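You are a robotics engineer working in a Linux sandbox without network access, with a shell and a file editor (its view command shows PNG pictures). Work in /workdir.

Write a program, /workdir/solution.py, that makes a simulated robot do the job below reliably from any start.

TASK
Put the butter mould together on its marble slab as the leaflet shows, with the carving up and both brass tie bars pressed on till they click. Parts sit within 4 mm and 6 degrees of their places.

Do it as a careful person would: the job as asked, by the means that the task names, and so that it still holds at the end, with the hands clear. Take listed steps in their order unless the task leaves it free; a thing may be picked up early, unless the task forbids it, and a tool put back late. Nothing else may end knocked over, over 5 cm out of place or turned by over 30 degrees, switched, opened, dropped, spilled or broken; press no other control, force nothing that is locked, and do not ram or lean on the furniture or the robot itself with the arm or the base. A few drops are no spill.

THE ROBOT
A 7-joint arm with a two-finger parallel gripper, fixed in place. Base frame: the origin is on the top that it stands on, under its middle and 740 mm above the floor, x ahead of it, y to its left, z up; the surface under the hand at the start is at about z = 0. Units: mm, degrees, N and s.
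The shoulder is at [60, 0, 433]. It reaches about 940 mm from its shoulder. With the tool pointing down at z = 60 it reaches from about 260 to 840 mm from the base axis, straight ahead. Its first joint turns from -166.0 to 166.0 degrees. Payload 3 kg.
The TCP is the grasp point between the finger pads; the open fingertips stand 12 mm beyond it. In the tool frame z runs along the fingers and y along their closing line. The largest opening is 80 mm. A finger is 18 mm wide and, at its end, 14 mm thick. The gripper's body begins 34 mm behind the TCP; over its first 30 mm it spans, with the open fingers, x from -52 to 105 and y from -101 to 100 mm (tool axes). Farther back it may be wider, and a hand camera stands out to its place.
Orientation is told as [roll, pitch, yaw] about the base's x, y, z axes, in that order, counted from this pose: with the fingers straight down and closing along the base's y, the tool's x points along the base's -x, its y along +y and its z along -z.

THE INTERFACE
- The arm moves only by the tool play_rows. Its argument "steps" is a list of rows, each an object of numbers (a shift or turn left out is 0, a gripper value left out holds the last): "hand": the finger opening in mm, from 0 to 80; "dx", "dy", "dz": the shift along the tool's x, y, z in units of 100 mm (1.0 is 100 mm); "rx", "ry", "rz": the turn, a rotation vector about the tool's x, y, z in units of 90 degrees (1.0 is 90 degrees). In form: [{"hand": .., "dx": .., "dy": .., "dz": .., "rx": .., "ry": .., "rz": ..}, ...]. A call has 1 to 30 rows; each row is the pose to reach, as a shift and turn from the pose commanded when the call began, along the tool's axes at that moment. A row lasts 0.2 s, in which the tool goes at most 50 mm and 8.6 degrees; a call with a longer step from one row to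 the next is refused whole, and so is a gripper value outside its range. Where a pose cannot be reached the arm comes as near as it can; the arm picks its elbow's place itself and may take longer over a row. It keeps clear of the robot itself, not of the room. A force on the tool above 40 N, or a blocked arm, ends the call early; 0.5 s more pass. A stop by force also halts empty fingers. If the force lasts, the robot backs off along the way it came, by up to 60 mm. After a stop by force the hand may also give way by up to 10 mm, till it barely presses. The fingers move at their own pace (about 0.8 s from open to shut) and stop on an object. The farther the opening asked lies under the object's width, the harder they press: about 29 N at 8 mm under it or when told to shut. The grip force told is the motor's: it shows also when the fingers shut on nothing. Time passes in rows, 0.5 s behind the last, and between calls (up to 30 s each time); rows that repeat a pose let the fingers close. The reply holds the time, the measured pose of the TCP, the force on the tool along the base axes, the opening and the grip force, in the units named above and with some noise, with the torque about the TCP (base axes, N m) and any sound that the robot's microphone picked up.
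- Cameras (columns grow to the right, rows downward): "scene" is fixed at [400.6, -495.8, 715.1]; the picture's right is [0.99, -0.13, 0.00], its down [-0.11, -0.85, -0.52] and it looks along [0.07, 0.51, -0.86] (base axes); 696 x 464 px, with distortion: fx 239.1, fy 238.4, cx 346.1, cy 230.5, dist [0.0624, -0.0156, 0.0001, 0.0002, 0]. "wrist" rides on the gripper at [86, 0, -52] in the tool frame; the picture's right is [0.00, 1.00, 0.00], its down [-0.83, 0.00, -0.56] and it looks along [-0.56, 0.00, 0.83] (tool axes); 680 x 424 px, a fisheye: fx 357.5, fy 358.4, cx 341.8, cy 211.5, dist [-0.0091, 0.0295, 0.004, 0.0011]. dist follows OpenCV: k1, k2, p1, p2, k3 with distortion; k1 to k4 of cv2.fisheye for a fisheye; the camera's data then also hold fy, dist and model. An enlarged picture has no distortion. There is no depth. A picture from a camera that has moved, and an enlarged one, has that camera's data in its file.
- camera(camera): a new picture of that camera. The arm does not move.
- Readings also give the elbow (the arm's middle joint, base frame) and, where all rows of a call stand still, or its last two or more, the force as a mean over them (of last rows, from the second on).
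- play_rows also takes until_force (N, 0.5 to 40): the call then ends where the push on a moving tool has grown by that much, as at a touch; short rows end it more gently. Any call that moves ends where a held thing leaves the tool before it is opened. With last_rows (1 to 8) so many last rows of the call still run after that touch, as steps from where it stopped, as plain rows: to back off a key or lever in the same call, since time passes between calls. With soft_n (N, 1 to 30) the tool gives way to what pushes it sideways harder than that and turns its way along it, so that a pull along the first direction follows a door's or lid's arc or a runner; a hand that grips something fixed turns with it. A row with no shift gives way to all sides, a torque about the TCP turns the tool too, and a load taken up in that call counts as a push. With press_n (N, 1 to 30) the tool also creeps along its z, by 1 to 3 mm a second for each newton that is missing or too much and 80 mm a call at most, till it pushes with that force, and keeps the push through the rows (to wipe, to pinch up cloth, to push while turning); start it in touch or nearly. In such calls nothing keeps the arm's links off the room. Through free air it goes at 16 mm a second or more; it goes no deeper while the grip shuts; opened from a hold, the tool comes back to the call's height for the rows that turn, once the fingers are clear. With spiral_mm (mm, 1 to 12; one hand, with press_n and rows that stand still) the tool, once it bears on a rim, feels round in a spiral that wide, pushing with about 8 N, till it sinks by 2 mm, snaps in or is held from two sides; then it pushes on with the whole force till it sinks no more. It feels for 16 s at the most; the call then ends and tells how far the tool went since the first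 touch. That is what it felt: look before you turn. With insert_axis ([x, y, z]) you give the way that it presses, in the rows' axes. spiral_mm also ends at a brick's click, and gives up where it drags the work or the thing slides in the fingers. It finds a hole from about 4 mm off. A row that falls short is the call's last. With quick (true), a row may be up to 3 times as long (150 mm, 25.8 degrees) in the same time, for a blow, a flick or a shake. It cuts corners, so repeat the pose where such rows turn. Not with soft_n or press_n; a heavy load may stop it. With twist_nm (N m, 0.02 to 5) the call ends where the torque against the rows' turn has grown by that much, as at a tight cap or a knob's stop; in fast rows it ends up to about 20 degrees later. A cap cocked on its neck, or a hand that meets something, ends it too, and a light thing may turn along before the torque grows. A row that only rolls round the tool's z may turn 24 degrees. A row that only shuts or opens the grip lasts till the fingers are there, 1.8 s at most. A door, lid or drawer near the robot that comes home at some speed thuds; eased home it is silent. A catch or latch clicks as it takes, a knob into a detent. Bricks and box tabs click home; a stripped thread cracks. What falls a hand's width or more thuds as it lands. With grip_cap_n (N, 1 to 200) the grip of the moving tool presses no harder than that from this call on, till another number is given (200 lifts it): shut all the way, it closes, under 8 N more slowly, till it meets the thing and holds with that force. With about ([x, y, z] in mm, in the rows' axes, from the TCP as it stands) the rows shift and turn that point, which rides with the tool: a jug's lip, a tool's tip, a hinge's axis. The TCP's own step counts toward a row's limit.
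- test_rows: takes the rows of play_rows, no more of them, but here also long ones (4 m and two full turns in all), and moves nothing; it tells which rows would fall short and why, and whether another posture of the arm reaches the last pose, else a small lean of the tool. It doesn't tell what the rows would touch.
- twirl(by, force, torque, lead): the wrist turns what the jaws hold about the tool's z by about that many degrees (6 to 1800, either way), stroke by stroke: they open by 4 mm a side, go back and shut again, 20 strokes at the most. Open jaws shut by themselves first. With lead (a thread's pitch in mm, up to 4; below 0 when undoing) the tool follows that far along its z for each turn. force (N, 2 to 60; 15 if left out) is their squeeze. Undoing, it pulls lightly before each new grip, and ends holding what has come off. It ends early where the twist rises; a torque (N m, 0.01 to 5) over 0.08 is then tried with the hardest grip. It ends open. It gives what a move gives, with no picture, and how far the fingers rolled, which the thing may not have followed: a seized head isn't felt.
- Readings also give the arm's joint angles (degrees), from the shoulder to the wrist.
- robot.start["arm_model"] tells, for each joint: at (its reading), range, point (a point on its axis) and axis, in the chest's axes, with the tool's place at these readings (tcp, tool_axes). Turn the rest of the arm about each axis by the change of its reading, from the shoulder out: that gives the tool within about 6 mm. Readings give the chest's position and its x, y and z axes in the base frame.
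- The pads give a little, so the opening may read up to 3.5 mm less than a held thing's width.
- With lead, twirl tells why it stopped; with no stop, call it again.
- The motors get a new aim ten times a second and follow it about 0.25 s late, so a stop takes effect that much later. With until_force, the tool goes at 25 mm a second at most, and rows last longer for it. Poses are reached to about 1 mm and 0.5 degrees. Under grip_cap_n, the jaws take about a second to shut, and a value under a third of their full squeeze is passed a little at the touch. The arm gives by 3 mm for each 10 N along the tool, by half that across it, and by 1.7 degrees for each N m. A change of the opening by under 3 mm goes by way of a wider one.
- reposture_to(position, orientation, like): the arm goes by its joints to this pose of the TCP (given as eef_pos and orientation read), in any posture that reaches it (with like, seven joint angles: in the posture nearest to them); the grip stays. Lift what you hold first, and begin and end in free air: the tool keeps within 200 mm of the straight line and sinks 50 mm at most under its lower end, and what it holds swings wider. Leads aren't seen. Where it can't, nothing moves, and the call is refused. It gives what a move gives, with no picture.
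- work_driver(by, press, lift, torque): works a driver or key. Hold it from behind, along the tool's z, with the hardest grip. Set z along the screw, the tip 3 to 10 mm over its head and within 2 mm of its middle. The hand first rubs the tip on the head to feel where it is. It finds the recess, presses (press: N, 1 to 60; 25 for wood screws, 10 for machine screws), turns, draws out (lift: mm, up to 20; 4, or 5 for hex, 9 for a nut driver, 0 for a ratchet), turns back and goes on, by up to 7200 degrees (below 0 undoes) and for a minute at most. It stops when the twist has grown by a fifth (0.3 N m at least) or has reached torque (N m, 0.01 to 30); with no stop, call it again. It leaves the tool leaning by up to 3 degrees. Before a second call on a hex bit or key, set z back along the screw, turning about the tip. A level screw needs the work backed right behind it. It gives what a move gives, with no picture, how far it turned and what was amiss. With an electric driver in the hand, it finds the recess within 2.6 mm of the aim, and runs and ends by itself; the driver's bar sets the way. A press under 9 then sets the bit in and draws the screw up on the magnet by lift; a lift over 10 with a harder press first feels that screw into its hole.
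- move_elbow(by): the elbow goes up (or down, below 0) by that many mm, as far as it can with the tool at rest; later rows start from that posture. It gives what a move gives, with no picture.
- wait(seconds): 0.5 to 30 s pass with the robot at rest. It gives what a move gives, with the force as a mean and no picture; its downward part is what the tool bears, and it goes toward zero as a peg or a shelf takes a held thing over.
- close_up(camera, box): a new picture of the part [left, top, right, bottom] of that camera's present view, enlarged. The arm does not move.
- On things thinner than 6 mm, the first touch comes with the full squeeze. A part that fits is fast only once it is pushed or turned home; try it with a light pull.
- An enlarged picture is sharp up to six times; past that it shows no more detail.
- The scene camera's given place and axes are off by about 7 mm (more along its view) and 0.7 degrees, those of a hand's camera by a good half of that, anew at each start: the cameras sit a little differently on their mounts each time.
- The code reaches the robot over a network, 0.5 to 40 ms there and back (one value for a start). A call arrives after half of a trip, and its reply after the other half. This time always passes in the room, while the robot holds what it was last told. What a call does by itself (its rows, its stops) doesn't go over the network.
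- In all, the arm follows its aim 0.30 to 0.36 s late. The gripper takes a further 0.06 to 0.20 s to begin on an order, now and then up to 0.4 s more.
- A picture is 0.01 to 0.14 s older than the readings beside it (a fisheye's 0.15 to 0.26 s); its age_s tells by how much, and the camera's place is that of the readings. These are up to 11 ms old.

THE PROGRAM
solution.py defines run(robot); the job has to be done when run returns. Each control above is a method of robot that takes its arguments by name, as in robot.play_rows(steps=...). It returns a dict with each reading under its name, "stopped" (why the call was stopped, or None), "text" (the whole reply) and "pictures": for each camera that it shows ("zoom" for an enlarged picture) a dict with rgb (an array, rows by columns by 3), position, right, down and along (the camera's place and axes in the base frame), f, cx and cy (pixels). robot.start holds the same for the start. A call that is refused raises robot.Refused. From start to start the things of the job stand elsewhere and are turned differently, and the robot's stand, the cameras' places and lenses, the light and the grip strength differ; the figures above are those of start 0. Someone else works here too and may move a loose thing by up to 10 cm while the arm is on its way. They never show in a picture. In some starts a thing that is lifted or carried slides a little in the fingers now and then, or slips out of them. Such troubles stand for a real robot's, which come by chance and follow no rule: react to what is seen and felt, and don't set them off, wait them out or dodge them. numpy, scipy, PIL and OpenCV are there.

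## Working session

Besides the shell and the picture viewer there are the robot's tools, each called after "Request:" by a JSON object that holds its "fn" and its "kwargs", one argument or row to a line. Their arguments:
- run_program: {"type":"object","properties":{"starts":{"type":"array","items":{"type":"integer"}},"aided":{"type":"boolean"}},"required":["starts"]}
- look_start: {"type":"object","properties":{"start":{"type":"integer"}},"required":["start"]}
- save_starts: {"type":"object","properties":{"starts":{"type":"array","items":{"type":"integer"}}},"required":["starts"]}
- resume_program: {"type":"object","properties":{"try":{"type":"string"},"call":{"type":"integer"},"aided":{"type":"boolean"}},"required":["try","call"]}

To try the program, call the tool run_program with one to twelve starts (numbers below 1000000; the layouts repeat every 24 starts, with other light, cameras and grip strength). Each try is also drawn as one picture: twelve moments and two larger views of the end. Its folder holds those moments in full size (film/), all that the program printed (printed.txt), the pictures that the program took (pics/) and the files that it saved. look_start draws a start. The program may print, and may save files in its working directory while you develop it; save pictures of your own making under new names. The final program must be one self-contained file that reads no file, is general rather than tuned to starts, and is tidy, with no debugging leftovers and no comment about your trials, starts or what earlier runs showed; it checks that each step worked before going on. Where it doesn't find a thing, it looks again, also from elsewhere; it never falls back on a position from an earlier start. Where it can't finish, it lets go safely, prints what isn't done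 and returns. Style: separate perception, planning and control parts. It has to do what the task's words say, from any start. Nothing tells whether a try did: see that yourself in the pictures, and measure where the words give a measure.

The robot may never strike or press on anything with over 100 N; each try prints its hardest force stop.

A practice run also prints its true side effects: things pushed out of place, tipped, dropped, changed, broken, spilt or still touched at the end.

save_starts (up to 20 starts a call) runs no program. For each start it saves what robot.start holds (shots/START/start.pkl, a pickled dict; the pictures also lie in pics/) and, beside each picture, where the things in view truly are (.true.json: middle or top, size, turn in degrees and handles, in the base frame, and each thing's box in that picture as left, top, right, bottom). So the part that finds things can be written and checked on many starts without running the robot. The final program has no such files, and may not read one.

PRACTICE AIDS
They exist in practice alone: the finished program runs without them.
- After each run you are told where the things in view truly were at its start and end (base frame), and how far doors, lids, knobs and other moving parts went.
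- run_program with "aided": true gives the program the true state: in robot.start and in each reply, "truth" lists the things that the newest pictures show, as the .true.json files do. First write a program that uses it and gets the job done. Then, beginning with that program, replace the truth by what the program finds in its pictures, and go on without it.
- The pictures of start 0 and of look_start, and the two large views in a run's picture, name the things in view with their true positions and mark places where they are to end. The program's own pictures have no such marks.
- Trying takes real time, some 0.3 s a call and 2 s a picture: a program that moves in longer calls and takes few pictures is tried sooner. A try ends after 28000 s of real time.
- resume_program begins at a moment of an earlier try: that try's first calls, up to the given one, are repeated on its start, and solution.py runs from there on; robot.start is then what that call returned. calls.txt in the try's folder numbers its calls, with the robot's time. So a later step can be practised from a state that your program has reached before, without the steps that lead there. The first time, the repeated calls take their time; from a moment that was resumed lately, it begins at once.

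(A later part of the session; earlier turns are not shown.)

```bash
cd /workdir && cat src/d_scene.py
```

```text
# ======================================================================================
# Perception: finding things and keeping track of them
# ======================================================================================


class Chart:
    """Several pictures merged into level maps of the table, one for each material and height."""

    CELL = 3.0
    COARSE = 4

    def __init__(self, views, centre=(370, 0), reach=(630, 950)):
        self.views = views
        self.corner = np.array(centre[:2], float) - reach
        self.cells = [self.COARSE * int(2 * r / self.CELL / self.COARSE) for r in reach]
        lines = [low + self.CELL * (np.arange(0, n, self.COARSE) + (self.COARSE - 1) / 2)
                 for low, n in zip(self.corner, self.cells)]
        self.coarse = np.stack(np.meshgrid(*lines, [0.0]), axis=-1)[:, :, 0]
        self.lookups, self.spaces = {}, {}

    def samples(self, material, height):
        """For each view, the likeness of each cell, and whether the cell is in sight."""
        if height not in self.lookups:
            points = self.coarse + height * UP
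            self.lookups[height] = [(view.project(points).astype(np.float32), np.float32(view.sees(points, margin=3)))
                                    for view in self.views]
        found = [cv2.remap(likeness(material, view.rgb, view.lens), cv2.resize(pixels, self.cells), None, cv2.INTER_LINEAR)
                 for view, (pixels, _) in zip(self.views, self.lookups[height])]
        return np.array(found), np.array([cv2.resize(seen, self.cells) > 0.99 for _, seen in self.lookups[height]])

    def open_space(self, height):
        """Where some view sees through to the table."""
        if height not in self.spaces:
            found, seen = self.samples("table", height)
            self.spaces[height] = (found * seen).max(axis=0)
        return self.spaces[height]

    def layer(self, material, height):
        found, seen = self.samples(material, height)
        return (found * seen).sum(axis=0) / np.maximum(seen.sum(axis=0), 1) * (1 - self.open_space(height))

    def patch(self, yaw, radius, xs, ys):
        """A soft mask of a rectangle that is turned by `yaw`."""
        line = np.arange(-radius, radius + 1) * self.CELL
        x, y = np.meshgrid(line, line)
        cos, sin = np.cos(np.radians(yaw)), np.sin(np.radians(yaw))
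        mask = 1.0
        for value, (low, high) in ((cos * x + sin * y, xs), (cos * y - sin * x, ys)):
            mask = mask * ramp(np.minimum(value - low, high - value), -self.CELL / 2, self.CELL / 2)
        return mask.astype(np.float32)

    def peaks(self, layer, regions, yaws, allowed=1.0):
        """The poses, best first, at which the weighted means of a layer over some rectangles add up highest."""
        radius = int(max(np.hypot(np.abs(xs).max(), np.abs(ys).max()) for _, xs, ys in regions) / self.CELL) + 1
        best, best_yaw = np.full(layer.shape, -1.0, np.float32), np.zeros(layer.shape)
        size = [fft.next_fast_len(n + 2 * radius, real=True) for n in layer.shape]
        spectrum = fft.rfft2(layer.astype(np.float32), size)
        for yaw in yaws:
            patches = [(weight, self.patch(yaw, radius, xs, ys)) for weight, xs, ys in regions]
            kernel = sum(weight * patch / patch.sum() for weight, patch in patches)
            score = fft.irfft2(spectrum * fft.rfft2(kernel[::-1, ::-1], size), size)
            score = score[radius:radius + layer.shape[0], radius:radius + layer.shape[1]]
            best_yaw[score > best] = yaw
            best = np.maximum(best, score)
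        best = best * allowed
        rows, columns = np.nonzero((best == ndimage.maximum_filter(best, 9)) & (best > 0.15))
        order = np.argsort(-best[rows, columns])[:12]
        return [(float(best[row, column]),
                 flat_pose(*(self.corner + self.CELL * np.array([column, row])), 0, best_yaw[row, column]))
                for row, column in zip(rows[order], columns[order])]

    def footprints(self, layer, length, width):
        """Where a layer shows a free-standing rectangle of this size on the table."""
        x, y = length / 2, width / 2
        regions = [(1.0, (-x, x), (-y, y))]
        regions += [(-0.3, (-x, x), ys) for ys in ((y + 3, y + 12), (-y - 12, -y - 3))]
        regions += [(-0.2, xs, (-y, y)) for xs in ((x + 3, x + 12), (-x - 12, -x - 3))]
        table_near = ndimage.uniform_filter(self.open_space(0), int((length + 120) / self.CELL))
        return self.peaks(layer, regions, np.arange(0, 180, min(6.0, 600 / length)), ramp(table_near, 0.1, 0.25))

    def candidates(self, shape):
        """Likely poses of a thing that stands on the table or in the board stand, best first."""
        length, width, height = shape.size
        if shape is SIDE:
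            layer = self.layer("light wood", height + 2) * (1 - self.open_space(20))
        elif shape is END:
            layer = np.minimum(self.layer("dark wood", height + 2), self.layer("dark wood", 28))
        else:
            material = "light wood" if shape.material == "wood" else shape.material
            layer = self.layer(material, min(height, 14) if shape is not SLAB else 20) * (1 - self.open_space(4))
        return self.footprints(layer, length, width)

    def table(self):
        """A map of the table's top, without a strip along its edges."""
        gaps = ndimage.distance_transform_edt(self.open_space(0) < 0.5) * self.CELL
        return ndimage.distance_transform_edt(ndimage.binary_fill_holes(gaps < 30)) * self.CELL > 60

    def blobs(self, material):
        """Places where something of this material lies on the table, the plainest first."""
        layer = self.layer(material, 10) * (1 - self.open_space(4))
        table_near = ramp(ndimage.uniform_filter(self.open_space(0), 60), 0.3, 0.5)
        return [pose[:3, 3] for _, pose in self.peaks(layer, [(1.0, (-20, 20), (-20, 20))], [0], table_near)]

    def cells_at(self, points):
        """The rows and the columns of some points."""
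        places = np.clip(np.rint((points[:, :2] - self.corner) / self.CELL), 0, np.array(self.cells) - 1).astype(int)
        return places[:, 1], places[:, 0]

    def leaflet(self):
        """The leaflet's pose, from its foot line."""
        layer = (1 - self.open_space(0)) * ramp(ndimage.maximum_filter(self.layer("paper", 0), 5), 0.1, 0.5)
        regions = [(1.0, (-205, 205), (2, 45)), (-0.6, (-205, 205), (-25, -2)),
                   (-0.2, (215, 250), (2, 30)), (-0.2, (-250, -215), (2, 30))]
        table_near = ramp(ndimage.uniform_filter(self.open_space(0), 60), 0.05, 0.15)
        for score, pose in self.peaks(layer, regions, np.arange(0, 360, 3.0), table_near):
            if score > 0.5 and inverse(pose)[1, 3] < 0:
                return pose
        return None


@dataclass(eq=False)
class Thing:
    shape: Shape
    pose: np.ndarray
    seat: np.ndarray = None     # its pose in the slab's frame, once it is built in
    fast: bool = False          # whether it has clicked home

    def blocks(self):
        return moved(self.shape.blocks, self.pose)

    def middle(self):
        return (self.pose @ self.shape.middle())[:3, 3]

    def attitude(self):
        return attitude(self.shape, self.pose)


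def nearest_views(views, point, count):
    seeing = [view for view in views if view.sees(point[None], margin=10)[0]]
    return sorted(seeing, key=lambda view: np.linalg.norm(view.eye() - point))[:count]


def mean_colours(view, pose, spots, spread):
    """The mean colour round each of some spots on a level face, and whether all of them are in sight."""
    around = np.array([(x, y, 0) for x in (-spread, 0, spread) for y in (-spread, 0, spread)])
    points = transform(pose, np.array(spots, float)[:, None] + around)
    return view.colours(view.project(points)).mean(axis=1), view.sees(points).all()


def groove_evidence(pose, views):
    """Above zero if a side board's grooves are in the +y face of this pose, below zero if in the other."""
    evidence = 0.0
    for view, end in itertools.product(views, (-1, 1)):
        spots = [(end * x, side * 6.5, BOARD_HEIGHT) for side in (1, -1) for x in (GROOVE_X, GROOVE_X - 11)]
        colours, seen = mean_colours(view, pose, spots, 1.0)
        if seen:
            logs = np.log(colours + 4)
            closeness = 200 / np.linalg.norm(view.eye() - transform(pose, spots[0]))
            evidence += closeness ** 2 * (np.linalg.norm(logs[0] - logs[1]) - np.linalg.norm(logs[2] - logs[3]))
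    return evidence


def knob_evidence(pose, views):
    """Near 1 if something wooden stands where the press has its knob, near 0 if some view sees past it."""
    spots = [(x, y, KNOB_HEIGHT + 6) for x, y in rectangle(8, 8)]
    samples = [mean_colours(view, pose, spots, 2.0) + (view.lens,) for view in views]
    return min((likeness("wood", colours, lens).mean() for colours, seen, lens in samples if seen), default=0.5)


def carving_evidence(pose, views):
    """How much darker than the bare wood the two ears of corn of the carving are."""
    spots = [(x, y, PLATE_HEIGHT) for y in (0, -14, 14) for x in (-33, 33)]
    samples = [mean_colours(view, pose, spots, 2.5) for view in views]
    rows = [np.log(colours.mean(axis=1) + 4).reshape(3, 2) for colours, seen in samples if seen]
    return float(np.median([(row[1:].min(axis=0) - row[0]).min() for row in rows])) if rows else 0.0


def mark_evidence(shape, pose, views):
    """Above zero if the views show a part's dark marks where this pose has them, below zero if that face is bare."""
    normal, marks, bare, spread = MARKS[shape]
    contrasts = []
    for view in views:
        colours, seen = mean_colours(view, pose, marks + bare, spread)
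        if seen and unit(transform(inverse(pose), view.eye())) @ normal > 0.3:
            shades = np.log(colours.mean(axis=1) + 4).reshape(-1, 2)
            contrasts.append((shades[1:].min(axis=0) - shades[0]).min())
    return float(np.median(contrasts)) - 0.06 if contrasts else 0.0


def levelled(shape, pose):
    """A pose that is all but level, made quite level, and set on the surface that it all but touches."""
    middle = pose @ shape.middle()
    up = middle[:3, np.abs(middle[2, :3]).argmax()]
    lean = np.degrees(np.cross(up * np.sign(up[2]), UP))
    if np.linalg.norm(lean) > 5:
        return pose
    pose = shift(*middle[:3, 3]) @ turn(*lean) @ shift(*-middle[:3, 3]) @ pose
    drop = min(np.array([0, STAND_FLOOR, STAND.size[2], SLAB_TOP]) - lowest(moved(shape.blocks, pose)), key=abs)
    return shift(z=drop) @ pose if abs(drop) < 3 else pose


class Scene:
    """What is known of the things on the table."""

    KIT = {PLATE: 1, SIDE: 2, END: 2, BAR: 2, PRESS: 1}     # in the order of the leaflet
    SUPPORT = 0.45

    def __init__(self):
        self.slab = self.leaflet = self.stand = self.chart = self.table = None
        self.explored = False
        self.parts = []
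        self.leads = []         # the shapes of parts to look for, each with the place where it was last known

    def things(self):
        return [thing for thing in [self.slab, self.leaflet, self.stand] + self.parts if thing is not None]

    def obstacles(self, *without):
        return [block for thing in self.things() if thing not in without for block in thing.blocks()]

    def loose(self, shape=None):
        return [part for part in self.parts if part.seat is None and shape in (None, part.shape)]

    def missing(self, shape):
        return self.KIT[shape] - sum(part.shape is shape for part in self.parts)

    def next_shape(self):
        """What the leaflet asks for next; None when all is built in."""
        return next((shape for shape, count in self.KIT.items() if len(self.built(shape)) < count), None)

    def on_slab(self, part):
        return separation(part.blocks(), [OVER_SLAB.moved(self.slab.pose)]) < 0

    def forget(self, part):
        self.parts.remove(part)
        self.leads.append((part.shape, part.middle() * (1, 1, 0) + 20 * UP))

    def built(self, shape=None):
        return [part for part in self.parts if part.seat is not None and shape in (None, part.shape)]

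    def is_free(self, seat, shape):
        return not any(np.allclose(part.seat[:3, 3], seat[:3, 3]) for part in self.built(shape))

    def is_table(self, points):
        """Whether all the points lie well inside the table's edges."""
        return self.table[self.chart.cells_at(points)].all()

    def set_slab(self, pose):
        self.slab = self.slab or Thing(SLAB, pose)
        self.slab.pose = pose
        for part in self.built():
            part.pose = pose @ part.seat

    def build_in(self, part, seat):
        part.seat, part.pose = seat, self.slab.pose @ seat

    def find_room(self, views):
        """Finds the table's top and the leaflet in views of the whole table."""
        self.chart = Chart(views)
        self.table = self.chart.table()
        pose = self.chart.leaflet()
        if pose is not None:
            self.leaflet = Thing(LEAFLET, pose)

    def find_slab(self, views):
        """Tells whether the slab was found."""
        for _, pose in Chart(self.screened(views)).candidates(SLAB)[:3]:
            fit = fit_lying(SLAB, pose, nearest_views(views, pose[:3, 3] + SLAB_TOP * UP, 1), 15)
            if fit.support > 0.35:
                if self.slab and np.dot(fit.pose[:3, 0], self.slab.pose[:3, 0]) < 0:
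                    fit.pose = fit.pose @ turn(z=180)
                self.set_slab(fit.pose)
                return True
        return False

    def screened(self, views):
        """The views with the leaflet, whose drawings look like parts, blanked out."""
        return [view.behind(self.leaflet.blocks()) for view in views] if self.leaflet else views

    def in_stand(self, pose):
        return self.stand is not None and self.stand.blocks()[0].distance(pose[:3, 3] * (1, 1, 0) + UP) < 0

    def find_parts(self, views, *area):
        """Adds the missing parts that the views show."""
        views = self.screened(views)
        chart = Chart(views, *area)
        for shape in (SIDE, END, BAR):
            if self.missing(shape):
                self.parts += self.confirm(shape, chart.candidates(shape), views, self.missing(shape))
        lacking = [shape for shape in (PLATE, PRESS) if self.missing(shape)]
        if lacking:
            found = self.confirm(PLATE, chart.candidates(PLATE), views, len(lacking))
            found.sort(key=lambda thing: self.press_evidence(thing.pose, views))
            if len(found) < len(lacking):
                lacking = [PRESS if self.press_evidence(thing.pose, views) > 0.5 else PLATE for thing in found]
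            for shape, thing in zip(lacking, found):
                thing.shape = shape
                self.locate(thing, nearest_views(views, thing.middle(), 3), 5)
                self.parts.append(thing)

    @staticmethod
    def press_evidence(pose, views):
        return knob_evidence(pose, views) - 3 * carving_evidence(pose, nearest_views(views, pose[:3, 3], 3))

    def find_stand(self, views, *area):
        views = self.screened(views)
        chart, blocks, best = Chart(views, *area), self.obstacles(self.stand), 0.6
        for score, pose in chart.footprints(chart.layer("any wood", 14), *STAND.size[:2])[:2]:
            near = nearest_views(views, pose[:3, 3] + 20 * UP, 2)
            for fit in (fit_lying(STAND, pose @ turn(z=flip), near, 15, blocks) for flip in (0, 180)):
                if score + fit.support > best:
                    best, self.stand = score + fit.support, Thing(STAND, fit.pose)

    def confirm(self, shape, candidates, views, count):
        """The best candidates whose edges show in the pictures and that keep clear of known things."""
        ranked = []
        for score, pose in candidates[:count + 3]:
            thing = Thing(shape, pose @ shift(z=STAND_FLOOR * self.in_stand(pose)))
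            if score > 0.4 * candidates[0][0] and separation(thing.blocks(), self.obstacles(self.stand)) > -6:
                fit = self.fit(thing, nearest_views(views, thing.middle(), 3), 8)
                if fit.support > 0.8 * self.SUPPORT:
                    ranked.append((score + fit.support, Thing(shape, fit.pose)))
        chosen = []
        for _, thing in sorted(ranked, key=lambda entry: -entry[0]):
            if all(separation(thing.blocks(), other.blocks()) > 2 for other in chosen):
                chosen.append(thing)
        return chosen[:count]

    def fit(self, thing, views, reach):
        """Matches a thing, near where it is thought to be, against the views."""
        blocks = self.obstacles(thing)
        fit = fit_lying(thing.shape, thing.pose, views, reach, blocks)
        if thing.shape is SIDE and thing.attitude() == UPRIGHT and groove_evidence(fit.pose, views) < 0:
            fit = fit_lying(SIDE, fit.pose @ turn(z=180), views, 3, blocks)
        return fit

    def find_fallen(self, shape, place, views):
        """Adds a missing part that lies, in whatever way, near a place; tells which, or None."""
        blocks, views = self.obstacles(), self.screened(views)
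        hunt, best, part = Hunt(shape, place, views, self.things()), 0.7, None
        for pose, heading in itertools.product(hunt.best(4), LOOKALIKES[shape][:2]):
            fit = refine_pose(shape, shape.turned(pose, heading), views, (3, 3, 3, 5, 5, 5), blocks, shape.middle())
            merit = fit.support + hunt.scores((fit.pose @ shape.middle())[None])[0]
            if merit > best and fit.support > 0.8 * self.SUPPORT and fit.doubt < 4:
                best, part = merit, Thing(shape, shape.righted(levelled(shape, fit.pose)))
        if part is not None:
            self.parts.append(part)
        return part

    def orient(self, part, views):
        """Settles which face of a bar has the holes, or of the plate the carving."""
        views = [view.behind(self.obstacles(part)) for view in views]
        poses = [part.shape.turned(part.pose, heading) for heading in LOOKALIKES[part.shape]]
        part.pose = max(poses, key=lambda pose: mark_evidence(part.shape, pose, views) + 0.01 * pose[2, 2])

    def review(self, fallen, views):
        """Follows the things that a fallen part may have knocked, and forgets the parts that are gone."""
        if separation(fallen.blocks(), self.slab.blocks()) < 40:
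            self.locate_mould(views)
        for thing in filter(None, [self.stand] + self.loose()):
            if thing is not fallen and separation(fallen.blocks(), thing.blocks()) < 70:
                fit = self.fit(thing, views, 12)
                if fit.support > 0.8 * self.SUPPORT:
                    thing.pose = fit.pose
                elif fit.count > 40 and thing is not self.stand:
                    self.forget(thing)

    def strays(self, shape, views):
        """Places where views of the whole table show a part's material, but nothing is known."""
        places = []
        for place in Chart(self.screened(views)).blobs(shape.material):
            known = min(block.distance(place + 5 * UP) for block in self.obstacles() + ROBOT_FOOT)
            if known > 15 and all(np.linalg.norm(place - other) > 120 for other in places):
                places.append(place + 20 * UP)
        return places[:2]

    def locate(self, thing, views, reach):
        """Updates a thing's pose; tells whether it was there."""
        fit = self.fit(thing, views, reach)
        there = fit.support > self.SUPPORT and fit.doubt < 2.5
        if there:
            thing.pose = fit.pose
        return there

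    def mould(self, *without):
        """The slab and the parts that are built in, as one shape."""
        return replace(SLAB, members=[(part.shape, part.seat) for part in self.built() if part not in without])

    def locate_mould(self, views, *without):
        """Updates the slab's pose, as these views see it; tells whether it was there."""
        mould, pose = self.mould(*without), self.slab.pose
        blocks = [block for part in self.loose() + list(without) for block in part.blocks()]
        pose = shift(z=-pose[2, 3]) @ pose
        fits = [refine_pose(mould, search_pose(mould, pose, views, ranges, blocks), views, (5, 5, 1.5, 0, 0, 2), blocks)
                for ranges in ((3, 3, 2, 0, 0, 1), (10, 10, 0, 0, 0, 4))]
        fit = max(fits, key=lambda fit: fit.support)
        there = fit.support > self.SUPPORT and fit.doubt < 1.5
        if there:
            self.set_slab(fit.pose)
        return there

    def locate_held(self, part, tool, views):
        """Updates the pose of a part that is between the fingers; tells whether it was seen there."""
        shape, held, knob = part.shape, inverse(tool) @ part.pose, part.shape is PRESS
        pivot = shape.middle() @ turn(*-rotation_vector(held))
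        freedom = (2, 2, 2, 3, 3, 4) if knob else (2, 0.3, 1.5, 0.5, 1.5, 1.5)
        best = refine_pose(shape, part.pose, views, freedom, (), pivot)
        bar = best.support + 0.08
        for swings, good in (((0, -10, 10, -20, 20), 0.75), (range(-90, 91, 10), self.SUPPORT)):
            for swing in swings if best.support < good else ():
                start = search_pose(shape, tool @ turn(y=swing) @ held, views, (7, 6 * knob, 8, 0, 6, 6 * knob), (), pivot)
                fit = refine_pose(shape, start, views, freedom, (), pivot)
                if fit.support > bar and fit.count > 30:
                    best, bar = fit, fit.support
        if best.support > self.SUPPORT:
            part.pose = best.pose
        return best.support > self.SUPPORT

    def seating(self, part, views):
        """How a part that was let go at its seat lies: the fit of its pose."""
        blocks, home = self.obstacles(part), self.slab.pose @ part.seat
        freedom = (1.5, 1.5, 3, 1, 3, 1.5)
        near = refine_pose(part.shape, home, views, freedom, blocks)
        raised = search_pose(part.shape, shift(z=6) @ home, views, (2, 2, 7, 0, 5, 0), blocks)
        raised = refine_pose(part.shape, raised, views, freedom, blocks)
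        return raised if raised.support > near.support + 0.08 else near

    def is_home(self, part, views):
        """Whether a part that was built in looks as it should; a bar must also have clicked."""
        self.locate_mould(views, part)
        fit = self.seating(part, views)
        offset = inverse(part.pose) @ fit.pose
        placed = fit.support > 0.8 * self.SUPPORT and offset[2, 3] < 2.2 and is_near(np.eye(4), offset, 4, 2.5)
        return (placed or fit.count < 25) and (part.fast or part.shape is not BAR)
```

```bash
cd /workdir && head -c 29000 src/e_planning.py
```

```text
# ======================================================================================
# Planning: kinematics, clearance, grasps and routes
# ======================================================================================

HOVER = 85.0            # how far before a part the hand stops for its last look
GATE = 6.0              # how far above the entry of its seat a part is lined up
CRUISE = 100.0          # no loose thing on the table stands as high as this
STEEPEST = 72.0         # how far the fingers may lean while a part is turned over
RELEASE = 10.0          # how much wider than a part the fingers open to let it go


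class Kinematics:
    LINK_RADIUS = 62.0
    HAND, WRIST = 207.0, 88.0                       # how far behind and beside the TCP the middle of the wrist is
    TWIST = np.array([0, 0, 1, 0, 0.6, 0, 0])       # how much each joint counts as a twist of the arm
    JOINT_MARGIN = np.array([4, 3, 4, 30, 4, 4, 6])

    def __init__(self, start):
        model = start["arm_model"]
        chest = shift(*start["chest position"])
        chest[:3, :3] = np.transpose(start["chest axes"])
        tool = shift(*model["tcp"])
        tool[:3, :3] = np.transpose(model["tool_axes"])
        self.tool = chest @ tool
        self.rest = np.array(model["at"], float)
        self.points = transform(chest, model["point"])
        self.axes = unit(model["axis"]) @ chest[:3, :3].T
        self.low, self.high = np.transpose(model["range"]) + np.array([[1], [-1]]) * self.JOINT_MARGIN
        self.high[3] = model["range"][3][1] - 1
        self.shoulder = self.points[0]
        self.middle_twist = -(self.low[6] + self.high[6]) / 2

    def forward(self, joints):
        """The tool's pose, and a point on and the direction of each joint's axis."""
        chain, points, axes = np.eye(4), [], []
        for point, axis, angle in zip(self.points, self.axes, joints - self.rest):
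            points.append(chain[:3, :3] @ point + chain[:3, 3])
            axes.append(chain[:3, :3] @ axis)
            step = turn(*(angle * axis))
            step[:3, 3] = point - step[:3, :3] @ point
            chain = chain @ step
        return chain @ self.tool, np.array(points), np.array(axes)

    def bearing(self, point):
        return np.degrees(np.arctan2(point[1] - self.shoulder[1], point[0] - self.shoulder[0]))

    def spot(self, bearing, radius):
        return self.shoulder * (1, 1, 0) + radius * turn(z=bearing)[:3, 0]

    def twist(self, pose):
        """How far the tool is turned about the vertical, counted from the bearing."""
        heading = np.degrees(np.arctan2(-pose[1, 0] - pose[0, 1], pose[1, 1] - pose[0, 0]))
        return self.middle_twist + wrap(heading - self.bearing(pose[:3, 3]) - self.middle_twist)

    def polar(self, pose):
        """Bearing, radius and height of the tool, its twist, and its lean."""
        bearing, twist = self.bearing(pose[:3, 3]), self.twist(pose)
        lean = rotation_vector(turn(z=-bearing - twist) @ pose @ TOOL_DOWN)[:2]
        return np.r_[bearing, np.linalg.norm((pose[:3, 3] - self.shoulder)[:2]), pose[2, 3], twist, lean]

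    def cartesian(self, polar):
        bearing, radius, height, twist, *lean = polar
        return flat_pose(*self.spot(bearing, radius)[:2], height, bearing + twist) @ turn(*lean) @ TOOL_DOWN

    def arc(self, start, end):
        """Poses, one row apart, from one polar place to another."""
        bearing, radius, height, twist, *lean = end - start
        way = np.linalg.norm([np.radians(bearing) * max(start[1], end[1]), radius, height])
        swing = np.linalg.norm([bearing + twist, *lean])
        count = int(np.ceil(max(way / 30, swing / 7, abs(twist) / 12, abs(bearing) / 5) - 0.02))
        return [self.cartesian(polar) for polar in np.linspace(start, end, count + 1)[1:]]

    def wrist_turn(self, pose):
        """How far the last joint is from the middle of its range at this pose of the tool."""
        return abs(self.twist(pose) - self.middle_twist)

    def may_reach(self, pose):
        """A quick test that rules out poses that are much too far away, or twisted too far."""
        wrist = transform(pose, (0, 0, -self.HAND)) - self.shoulder
        along = wrist @ pose[:3, 2]
        across = np.linalg.norm(wrist - along * pose[:3, 2]) - self.WRIST
        return np.hypot(along, across) < 722 and self.wrist_turn(pose) < 160

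    def solve(self, pose):
        """Joint angles for a pose, with the elbow and the forearm little twisted; None if it is out of reach."""
        polar = self.polar(pose)
        joints = np.clip([polar[0], 20, 0, 130, 0, 25, -polar[3]], self.low, self.high)
        for iteration in range(30):
            tool, points, axes = self.forward(joints)
            error = np.r_[(pose[:3, 3] - tool[:3, 3]) / 300, cv2.Rodrigues(pose[:3, :3] @ tool[:3, :3].T)[0].ravel()]
            if iteration > 2 and np.linalg.norm(error) < 1e-3:
                folded = joints[3] > 170
                return joints if abs(joints[4]) < (50 if folded else 100) else None
            jacobian = np.r_[np.cross(axes, tool[:3, 3] - points).T / 300, axes.T]
            ease = 1 / (1 + 4 * self.TWIST)
            for _ in range(2):
                relax = -ease * 4 * self.TWIST * np.radians(joints) * (iteration < 10)
                step = relax + ease * (jacobian.T @ np.linalg.solve(jacobian * ease @ jacobian.T + 1e-5 * np.eye(6),
                                                                    error - jacobian @ relax))
                ease[((joints <= self.low) & (step < 0)) | ((joints >= self.high) & (step > 0))] = 0
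            step *= min(1, 0.3 / max(np.abs(step).max(), 1e-9))
            joints = np.clip(joints + np.degrees(step), self.low, self.high)
        return None

    def link_points(self, joints):
        """Points along the middle of the forearm and the wrist."""
        _, points, axes = self.forward(joints)
        return np.r_[np.linspace(points[3], points[4], 6), [points[6] - 60 * axes[6], points[6] - 110 * axes[6]]]


@dataclass
class Handling:
    """How a kind of part may be held, where it belongs, and from how high its seat is entered.

    The first height and the first offset are the preferred ones; a positive offset is toward the camera's end.
    """
    heights: tuple
    offsets: tuple
    entry: float
    seats: list
    yaws: tuple = (0, 180)
    rolls: tuple = (0,)
    pressing: tuple = (0,)      # where along it a part is pressed home


def either_way(xs, z, yaw):
    return [flat_pose(x, 0, z, yaw + flip) for x in xs for flip in (0, 180)]


PITCHES = (0, 10, -10, 20, -20, 30, -30, 40, -40)
ROLLS = (0, 4, -4, 8, -8, 12, -12, 16, -16, 20, -20, 24, -24)
HANDLING = {
    PLATE: Handling((15,), (0, 15, -15, 30, -30), 7, either_way([0], SLAB_TOP, 0)),
    SIDE: Handling((38, 48), (12, -12, 30, -30, 42, -42, 74, -74), POST_TOP - SLAB_TOP,
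                   [flat_pose(0, -POST_Y, SLAB_TOP, 0), flat_pose(0, POST_Y, SLAB_TOP, 180)], rolls=ROLLS,
                   pressing=(0, -40, 40)),
    END: Handling((40, 46, 52), (-12, 0, 12), BOARD_HEIGHT,
                  either_way([-GROOVE_X, GROOVE_X], SLAB_TOP, 90), rolls=ROLLS),
    BAR: Handling((15,), (0, 12, -12, 24, -24), POST_TOP - SLAB_TOP - BOARD_HEIGHT,
                  either_way([-POST_X, POST_X], SLAB_TOP + BOARD_HEIGHT, 90)),
    PRESS: Handling((KNOB_HEIGHT,), (0,), BOARD_HEIGHT - PLATE_HEIGHT + BAR.size[2],
                    either_way([0], SLAB_TOP + PLATE_HEIGHT, 0), yaws=tuple(range(0, 360, 45))),
}


def width_at(shape, grip):
    """How wide a part is between the fingers."""
    return 2 * KNOB_RADIUS - 1 if shape.knob else shape.size[np.abs(grip[:3, 1]).argmax()]


def pinches(shape):
    """Frames on a part whose y runs along a line that the fingers can span."""
    if shape.knob:
        return [flat_pose(0, 0, KNOB_HEIGHT, yaw) for yaw in (0, 90)]

    def spots(size):
        offsets = {0.0} | ({size / 2 - 12} if size > 30 else set()) | ({size / 4} if size > 80 else set())
        return sorted(offsets | {-offset for offset in offsets})

    frames = []
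    for heading in (turn(), turn(z=90), turn(x=90)):
        length, width, height = np.abs(shape.size @ heading[:3, :3])
        if width < WIDEST - 10:
            frames += [shape.middle() @ heading @ shift(x, 0, z) for x in spots(length) for z in spots(height)]
    return frames


def top_face(shape, pose):
    """The frame, in the part's own, of the middle of the face that is uppermost, and that face's two half sizes."""
    heading = min(HEADINGS, key=lambda heading: -(pose @ heading)[2, 2])
    half = np.abs(shape.size @ heading[:3, :3]) / 2
    return shape.middle() @ heading @ shift(z=half[2]), half[:2]


@dataclass
class Grasp:
    """`closing` is the tool's pose in the part's frame as the fingers close, `grip` that once the part hangs."""
    part: Thing
    closing: np.ndarray
    grip: np.ndarray
    awkwardness: float

    def width(self):
        return width_at(self.part.shape, self.grip)

    def opening(self):
        return min(self.width() + 20 + 0.4 * gap(self.closing, self.grip)[1], WIDEST)

    def pick(self):
        return self.part.pose @ self.closing

    def hover(self):
        return self.pick() @ shift(z=-HOVER)


@dataclass
class Pull:
    """The shut fingertips press on a flat part, at the pose `touch` in its frame, and draw it along by `step`."""
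    part: Thing
    touch: np.ndarray
    step: np.ndarray

    def hover(self):
        return shift(z=40) @ self.part.pose @ self.touch


@contextmanager
def supposing(owner, **values):
    """Gives some attributes other values for a while."""
    before = {name: getattr(owner, name) for name in values}
    vars(owner).update(values)
    try:
        yield
    finally:
        vars(owner).update(before)


def first(items):
    return next((item for item in items if item is not None), None)


def camera_pose(target, distance, yaw, pitch):
    """The tool's pose at which the camera has the target in the part of its picture that the fingers leave free."""
    aim = CAMERA @ turn(x=8) @ shift(z=distance)
    heading = turn(z=yaw) @ turn(y=pitch) @ TOOL_DOWN
    return shift(*target) @ heading @ shift(*-aim[:3, 3])


class Clearance:
    """Tells where the hand, with a given opening and load, can be and go among given obstacles."""

    def __init__(self, kinematics, obstacles, opening, load=()):
        self.kinematics = kinematics
        self.obstacles = obstacles
        self.fingers = finger_blocks(opening)
        self.load = list(load)

    def fits(self, pose, margin):
        fingers, body, solid = moved(self.fingers, pose), moved(HAND_BODY, pose), self.obstacles + ROBOT_FOOT
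        return (separation(body, solid + [TABLE]) > margin + 2 and separation(fingers, [TABLE]) > 1
                and separation(fingers + moved(self.load, pose), solid) > margin)

    def links_clear(self, joints):
        points = self.kinematics.link_points(joints)
        return all(block.distance(points).min() > Kinematics.LINK_RADIUS for block in self.obstacles + [TABLE])

    def posture(self, pose):
        joints = self.kinematics.solve(pose) if self.kinematics.may_reach(pose) else None
        return joints if joints is not None and self.links_clear(joints) else None

    def roomy_posture(self, pose):
        """A posture that leaves room to the robot's own body; None if there is none."""
        joints = self.posture(pose) if separation(moved(HAND_BODY, pose), ROBOT_FOOT) > 35 else None
        return joints if joints is not None and joints[3] < 169 else None

    def can_pass(self, poses, margin):
        return (all(self.kinematics.may_reach(pose) and self.fits(pose, margin) for pose in poses)
                and all(self.posture(pose) is not None for pose in poses))

    def can_glide(self, corners):
        """Whether the hand can go straight from corner to corner."""
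        poses = []
        for start, end in zip(corners, corners[1:]):
            distance, angle = gap(start, end)
            shares = np.linspace(0, 1, int(np.ceil(max(distance / 20, angle / 10))) + 1)[1:]
            poses += [blend(start, end, share) for share in shares]
        return self.can_pass(poses, 0.5)

    def outward(self, pose):
        return unit((pose[:3, 3] - self.kinematics.shoulder) * (1, 1, 0))

    def lowest(self, pose):
        return lowest(moved(self.fingers + self.load + HAND_BODY, pose))

    def way_out(self, pose):
        """The corners of a short way from a pose to a roomy one above the things; None if there is none."""
        rise = max(CRUISE - self.lowest(pose), 0)
        if rise < 3 and self.roomy_posture(pose) is not None:
            return [pose]
        moves = itertools.product((0, 25, 50, 80, 110, 150, 200, -40, -90), (0, 40, 90), (0, 40, -40))
        for out, up, swerve in sorted(moves, key=lambda move: np.abs(move).sum()):
            end = shift(*(out * turn(z=swerve)[:3, :3] @ self.outward(pose) + (rise + up) * UP)) @ pose
            if self.fits(end, 10) and self.roomy_posture(end) is not None:
                ways = ([pose, shift(z=share * rise) @ pose, end] for share in (1.0, 0.6, 0.0))
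                way = first(filter(self.can_glide, ways))
                if way is not None:
                    return way
        return None

    def route(self, start, end):
        """The poses, one row apart, of the lowest clear way round the shoulder between two roomy poses; else None."""
        ends = [self.kinematics.polar(start), self.kinematics.polar(end)]
        for height, radius in itertools.product((0, 150, 200, 260, 340, 420, 500), (None, 440, 340, 540)):
            corners = np.repeat(ends, 2, axis=0)
            for corner in corners[1:3]:
                corner[1:3] = radius or corner[1], max(corner[2], height)
            poses = [pose for leg in zip(corners, corners[1:]) for pose in self.kinematics.arc(*leg)]
            if (all(self.is_airy(pose, start, end) for pose in poses[:-1])
                    and all(self.posture(pose) is not None for pose in poses[:-1])):
                return poses
        return None

    def is_airy(self, pose, start, end):
        """Whether a pose of a route has room to spare; less will do near the route's ends."""
        travelled = min(np.linalg.norm((pose - other)[:3, 3]) for other in (start, end))
        floor = min(CRUISE - 5, self.lowest(start) + 0.5 * travelled - 5)
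        return self.lowest(pose) > floor and self.fits(pose, min(15.0, 0.15 * travelled - 2))

    def viewpoint(self, target, distance, yaw, pitch):
        """A roomy pose that looks at the target about as asked; None if there is none."""
        options = itertools.product((0, 25, -25, 50, -50, 90, -90), (0, 15, -15, -30, 30), (1.0, 1.3, 1.7))
        for swerve, nod, farther in sorted(options, key=lambda way: abs(way[0]) / 2 + abs(way[1]) + 60 * way[2]):
            pose = camera_pose(target, distance * farther, yaw + swerve, pitch + nod)
            if self.lowest(pose) > CRUISE + 15 and self.fits(pose, 25) and self.roomy_posture(pose) is not None:
                return pose
        return None


class Planner:
    """Chooses grasps, seats and places for the parts."""

    def __init__(self, kinematics, scene):
        self.kinematics = kinematics
        self.scene = scene
        self.shunned = []       # poses of the tool that it was kept from reaching

    def clearance(self, opening, *without, load=()):
        return Clearance(self.kinematics, self.scene.obstacles(*without), opening, load)

    def is_shunned(self, pose):
        return any(is_near(pose, other, 20, 12) for other in self.shunned)

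    # ---- grasps

    def upright_grasps(self, part):
        """All ways of holding an upright part from above, the plainest first."""
        handling, grasps = HANDLING[part.shape], []
        far = np.linalg.norm((part.pose[:3, 3] - self.kinematics.shoulder)[:2]) > 700
        for height, offset, yaw, pitch, roll in itertools.product(
                handling.heights, handling.offsets, handling.yaws, PITCHES, handling.rolls if far else (0,)):
            rise = 9 * abs(np.sin(np.radians(pitch))) * (height < 2 * FINGERTIP)
            centre = turn(z=yaw) @ shift(-offset, 0, height + rise)
            grip = centre @ turn(y=pitch) @ TOOL_DOWN
            awkwardness = (abs(offset - handling.offsets[0]) / 3 + abs(pitch) + 3 * abs(roll)
                           + height - handling.heights[0] + self.kinematics.wrist_turn(part.pose @ grip) / 60)
            grasps.append(Grasp(part, centre @ turn(x=roll) @ turn(y=pitch) @ TOOL_DOWN, grip, awkwardness))
        return sorted(grasps, key=lambda grasp: grasp.awkwardness) if part.attitude() == UPRIGHT else []

    def turning_grasps(self, part, goal):
        """All ways of holding a part so that it can be put down in the attitude `goal`, or a better one."""
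        shape, grasps = part.shape, []
        floor = max(lowest(part.blocks()), 0) + 2
        for pinch in (pinch for pinch in pinches(shape) if abs((part.pose @ pinch)[2, 1]) < 0.6):
            upward = unit((part.pose @ pinch)[2, :3] * (1, 0, 1))
            lever = np.linalg.norm((inverse(shape.middle()) @ pinch)[:3, 3])
            for angle, flip in itertools.product(range(0, 360, 5), (0, 180)):
                heading = turn(y=angle) @ turn(z=flip)
                tool = part.pose @ pinch @ heading
                if lean_of(tool) > STEEPEST:
                    continue
                tips = moved(finger_blocks(width_at(shape, pinch) + 12)[::3], tool)
                grip = pinch @ shift(*max(floor - lowest(tips), 0) * upward) @ heading
                rest = self.rest_for(shape, grip)
                if rest is not None and attitude(shape, rest) <= goal and self.holds_well(shape, grip):
                    leans = lean_of(tool) + 1.5 * max(lean_of(rest @ grip) - 45, 0)
                    grasps.append(Grasp(part, grip, grip, 200 * attitude(shape, rest) + leans + lever / 3))
        return sorted(grasps, key=lambda grasp: grasp.awkwardness)

    @staticmethod
    def holds_well(shape, grip):
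        """Whether enough of the finger pads lies on the part, and the hand's body keeps clear of it."""
        pad = transform(grip, [(x, 0, z) for x in (-7, 0, 7) for z in (11, 7, 3, -1)])
        covered = np.min([block.distance(pad) for block in shape.blocks], axis=0) < 0
        return covered.sum() >= 4 and separation(moved(HAND_BODY, grip), shape.blocks) > 3

    def can_pick(self, grasp, margin=3.0):
        pick = grasp.pick()
        path = [pick, pick @ shift(z=-HOVER / 2), grasp.hover(), shift(z=HOVER) @ pick]
        clearance = self.clearance(grasp.opening(), grasp.part)
        return (not self.is_shunned(pick) and clearance.can_pass(path, margin)
                and all(clearance.way_out(pose) for pose in path[2:]))

    def grasp_for_seat(self, part, limit=None):
        """The plainest grasp with which the part can also be put in; None if there is none."""
        return first(grasp for grasp in self.upright_grasps(part)[:limit]
                     if self.can_pick(grasp) and self.seat_for(part, grasp.grip) is not None)

    def grasp_to_right(self, part, limit=None):
        """The plainest grasp with which a fallen part can be put down nearer to upright; None if there is none."""
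        return first(filter(self.can_pick, self.turning_grasps(part, part.attitude() - 1)[:limit]))

    def grasp_to_advance(self, part, limit=None):
        return (self.grasp_for_seat if part.attitude() == UPRIGHT else self.grasp_to_right)(part, limit)

    def any_grasp(self, part):
        for margin in (3.0, 1.0):
            grasps = self.upright_grasps(part) + self.turning_grasps(part, LYING)
            grasp = first(grasp for grasp in grasps if self.can_pick(grasp, margin))
            if grasp is not None:
                return grasp
        return None

    # ---- seats and places

    def can_set(self, part, grip, place, entry):
        """Whether a part held so can be lowered to a place, and the hand be drawn away again."""
        path = [shift(z=height) @ place @ grip for height in np.linspace(0, max(entry + GATE, 30), 3)]
        clearance = self.clearance(width_at(part.shape, grip) + RELEASE, part)
        laden = self.clearance(width_at(part.shape, grip), part, load=moved(part.shape.blocks, inverse(grip)))
        return not self.is_shunned(path[0]) and clearance.can_pass(path, 0.5) and laden.way_out(path[-1]) is not None

    def free_seats(self, shape):
        return [seat for seat in HANDLING[shape].seats if self.scene.is_free(seat, shape)]

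    def seat_for(self, part, grip):
        """A free seat, the nearer first, that the part can be put into with this grip; None if there is none."""
        slab = self.scene.slab.pose
        seats = sorted(self.free_seats(part.shape), key=lambda seat: (
            round(np.linalg.norm((slab @ seat)[:2, 3])), self.kinematics.wrist_turn(slab @ seat @ grip)))
        return first(seat for seat in seats
                     if lean_of(grip) < 46 and self.can_set(part, grip, slab @ seat, HANDLING[part.shape].entry))

    def seat_under(self, part):
        """The free seat into which a loose part has fallen; None if there is none."""
        for seat in self.free_seats(part.shape):
            offset = inverse(self.scene.slab.pose @ seat) @ part.pose
            if is_near(shift(z=offset[2, 3]), offset, 5, 10) and offset[2, 3] < HANDLING[part.shape].entry - 3:
                return seat
        return None

    @staticmethod
    def rest_for(shape, grip):
        """The most upright way in which a part held so can be set on the table; None if there is none."""
        for rest in RESTS[shape]:
            tool = rest @ grip
            lean = np.radians(lean_of(tool))
            wrist = tool[2, 3] + Kinematics.HAND * np.cos(lean) - Kinematics.WRIST * np.sin(lean)
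            if (lean_of(tool) <= STEEPEST and wrist > Kinematics.LINK_RADIUS + 10 and lowest(moved(HAND_BODY, tool)) > 4
                    and lowest(moved(finger_blocks(width_at(shape, grip) + RELEASE), tool)) > 1.2):
                return rest
        return None

    def places(self, part, grip, away_from):
        """Free, roomy places on the table where a held part can be put down, the nearest first."""
        obstacles, rest = self.scene.obstacles(part) + ROBOT_FOOT, self.rest_for(part.shape, grip)
        if rest is None:
            rest = part.shape.resting(shift(*-part.pose[:3, 3]) @ part.pose)
        now = self.kinematics.twist(part.pose @ grip)
        spots = [self.kinematics.spot(bearing, radius) for radius in range(330, 700, 45) for bearing in range(-110, 111, 6)]
        for spot in sorted(spots, key=lambda spot: np.linalg.norm(spot[:2] - part.pose[:2, 3])):
            if (away_from is None or np.linalg.norm(spot - away_from) > 260) and self.scene.is_table(spot[None]):
                places = [flat_pose(*spot, yaw) @ rest for yaw in range(0, 360, 30)]
                for place in sorted(places, key=lambda place: abs(self.kinematics.twist(place @ grip) - now)):
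                    blocks = moved(part.shape.blocks, place)
                    if (self.scene.is_table(corners_of(blocks)) and separation(blocks, obstacles) > 45
                            and self.can_set(part, grip, place, HOVER)):
                        yield place

    def parking(self, part, grip, away_from=None):
        """A place for a held part, if possible one from which it can go on toward its seat; None if there is none."""
        places = []
        for place in itertools.islice(self.places(part, grip, away_from), 40):
            places.append(place)
            with supposing(part, pose=part.shape.righted(place)):
                if self.grasp_to_advance(part, limit=30) is not None:
                    return place
        return first(places)

    # ---- parts that cannot be grasped where they are

    def touches(self, part, spots):
        """Poses in a part's frame, the most upright first, with the shut fingertips on spots of its top."""
        clearance, (face, _) = self.clearance(0, part), top_face(part.shape, part.pose)
        if part.shape.knob:
            face = shift(z=KNOB_HEIGHT + 12.5)
        poses = [(abs(pitch) + np.linalg.norm(spot) / 4, face @ flat_pose(*spot, 0, yaw) @ turn(y=pitch) @ TOOL_DOWN
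                  @ shift(9 * np.sign(pitch), 0, -FINGERTIP))
                 for spot, pitch, yaw in itertools.product(spots, PITCHES, range(0, 360, 15))]
        poses.sort(key=lambda entry: entry[0] + self.kinematics.wrist_turn(part.pose @ entry[1]) / 30)
        for _, touch in poses:
            path = [shift(z=height) @ part.pose @ touch for height in (-3, 40)]
            if not self.is_shunned(path[0]) and clearance.can_pass(path, 2.0) and clearance.way_out(path[-1]):
                yield touch

    def pull(self, part):
        """The shortest pull that frees a part that lies flat on the table; None if there is none."""
        blocks, (_, half) = part.blocks(), top_face(part.shape, part.pose)
        if lowest(blocks) > 2 or corners_of(blocks)[:, 2].max() > 22:
            return None
        spots = {(along * half[0], across * half[1] * (half[1] > 20))
                 for along in (0, 0.4, -0.4, 0.72, -0.72) for across in (0, 0.5, -0.5)}
        touches = list(itertools.islice(self.touches(part, sorted(spots)), 12))
        clearance, start = self.clearance(0, part), part.pose
        for distance, heading in itertools.product((30, 50, 75, 100, 130, 165) if touches else (), range(0, 360, 20)):
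            step = shift(*(distance * turn(z=heading)[:3, 0]))
            sweep = [blend(start, step @ start, share) for share in np.linspace(0.2, 1.05, 6)]
            if not (self.scene.is_table(corners_of(moved(blocks, step)))
                    and min(separation(moved(part.shape.blocks, pose), clearance.obstacles) for pose in sweep) > 8):
                continue
            with supposing(part, pose=blend(start, step @ start, 0.85)):
                freed = self.grasp_to_advance(part, limit=24) is not None
            for touch in touches if freed else ():
                if clearance.can_pass([pose @ touch for pose in sweep] + [shift(z=40) @ step @ start @ touch], 2.0):
                    return Pull(part, touch, step)
        return None

    def way_to_take(self, part):
        """A grasp or a pull that gets a part nearer to being built in; None if there is none."""
        return self.grasp_to_advance(part) or self.any_grasp(part) or self.pull(part)

    def blocker(self, part):
        """The grasp of a neighbour that has to be put aside before the part can be taken; None if none helps."""
        near = sorted((other for other in self.scene.loose() if other is not part),
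                      key=lambda other: np.linalg.norm(other.middle() - part.middle()))[:3]
        for group in (group for size in (1, 2, 3) for group in itertools.combinations(near, size)):
            with supposing(self.scene, parts=[other for other in self.scene.parts if other not in group]):
                helps = self.way_to_take(part) is not None
            grasp = first(map(self.any_grasp, group)) if helps else None
            if grasp is not None:
                return grasp
        return None

    def survey_poses(self, twist):
        """Two arcs of high views over the whole table; a different `twist` looks from elsewhere."""
        arcs = ((380, 32, (-75, -25, 25, 75)), (470, 8, (88, 53, 18, -18, -53, -88)))
        for radius, pitch, bearings in arcs:
            for bearing in np.array(bearings) + twist:
                eye = self.kinematics.spot(bearing, radius) + 500 * UP
                yield shift(*eye) @ turn(z=bearing + 2 * twist) @ turn(y=pitch) @ TOOL_DOWN @ shift(*-CAMERA[:3, 3])
```

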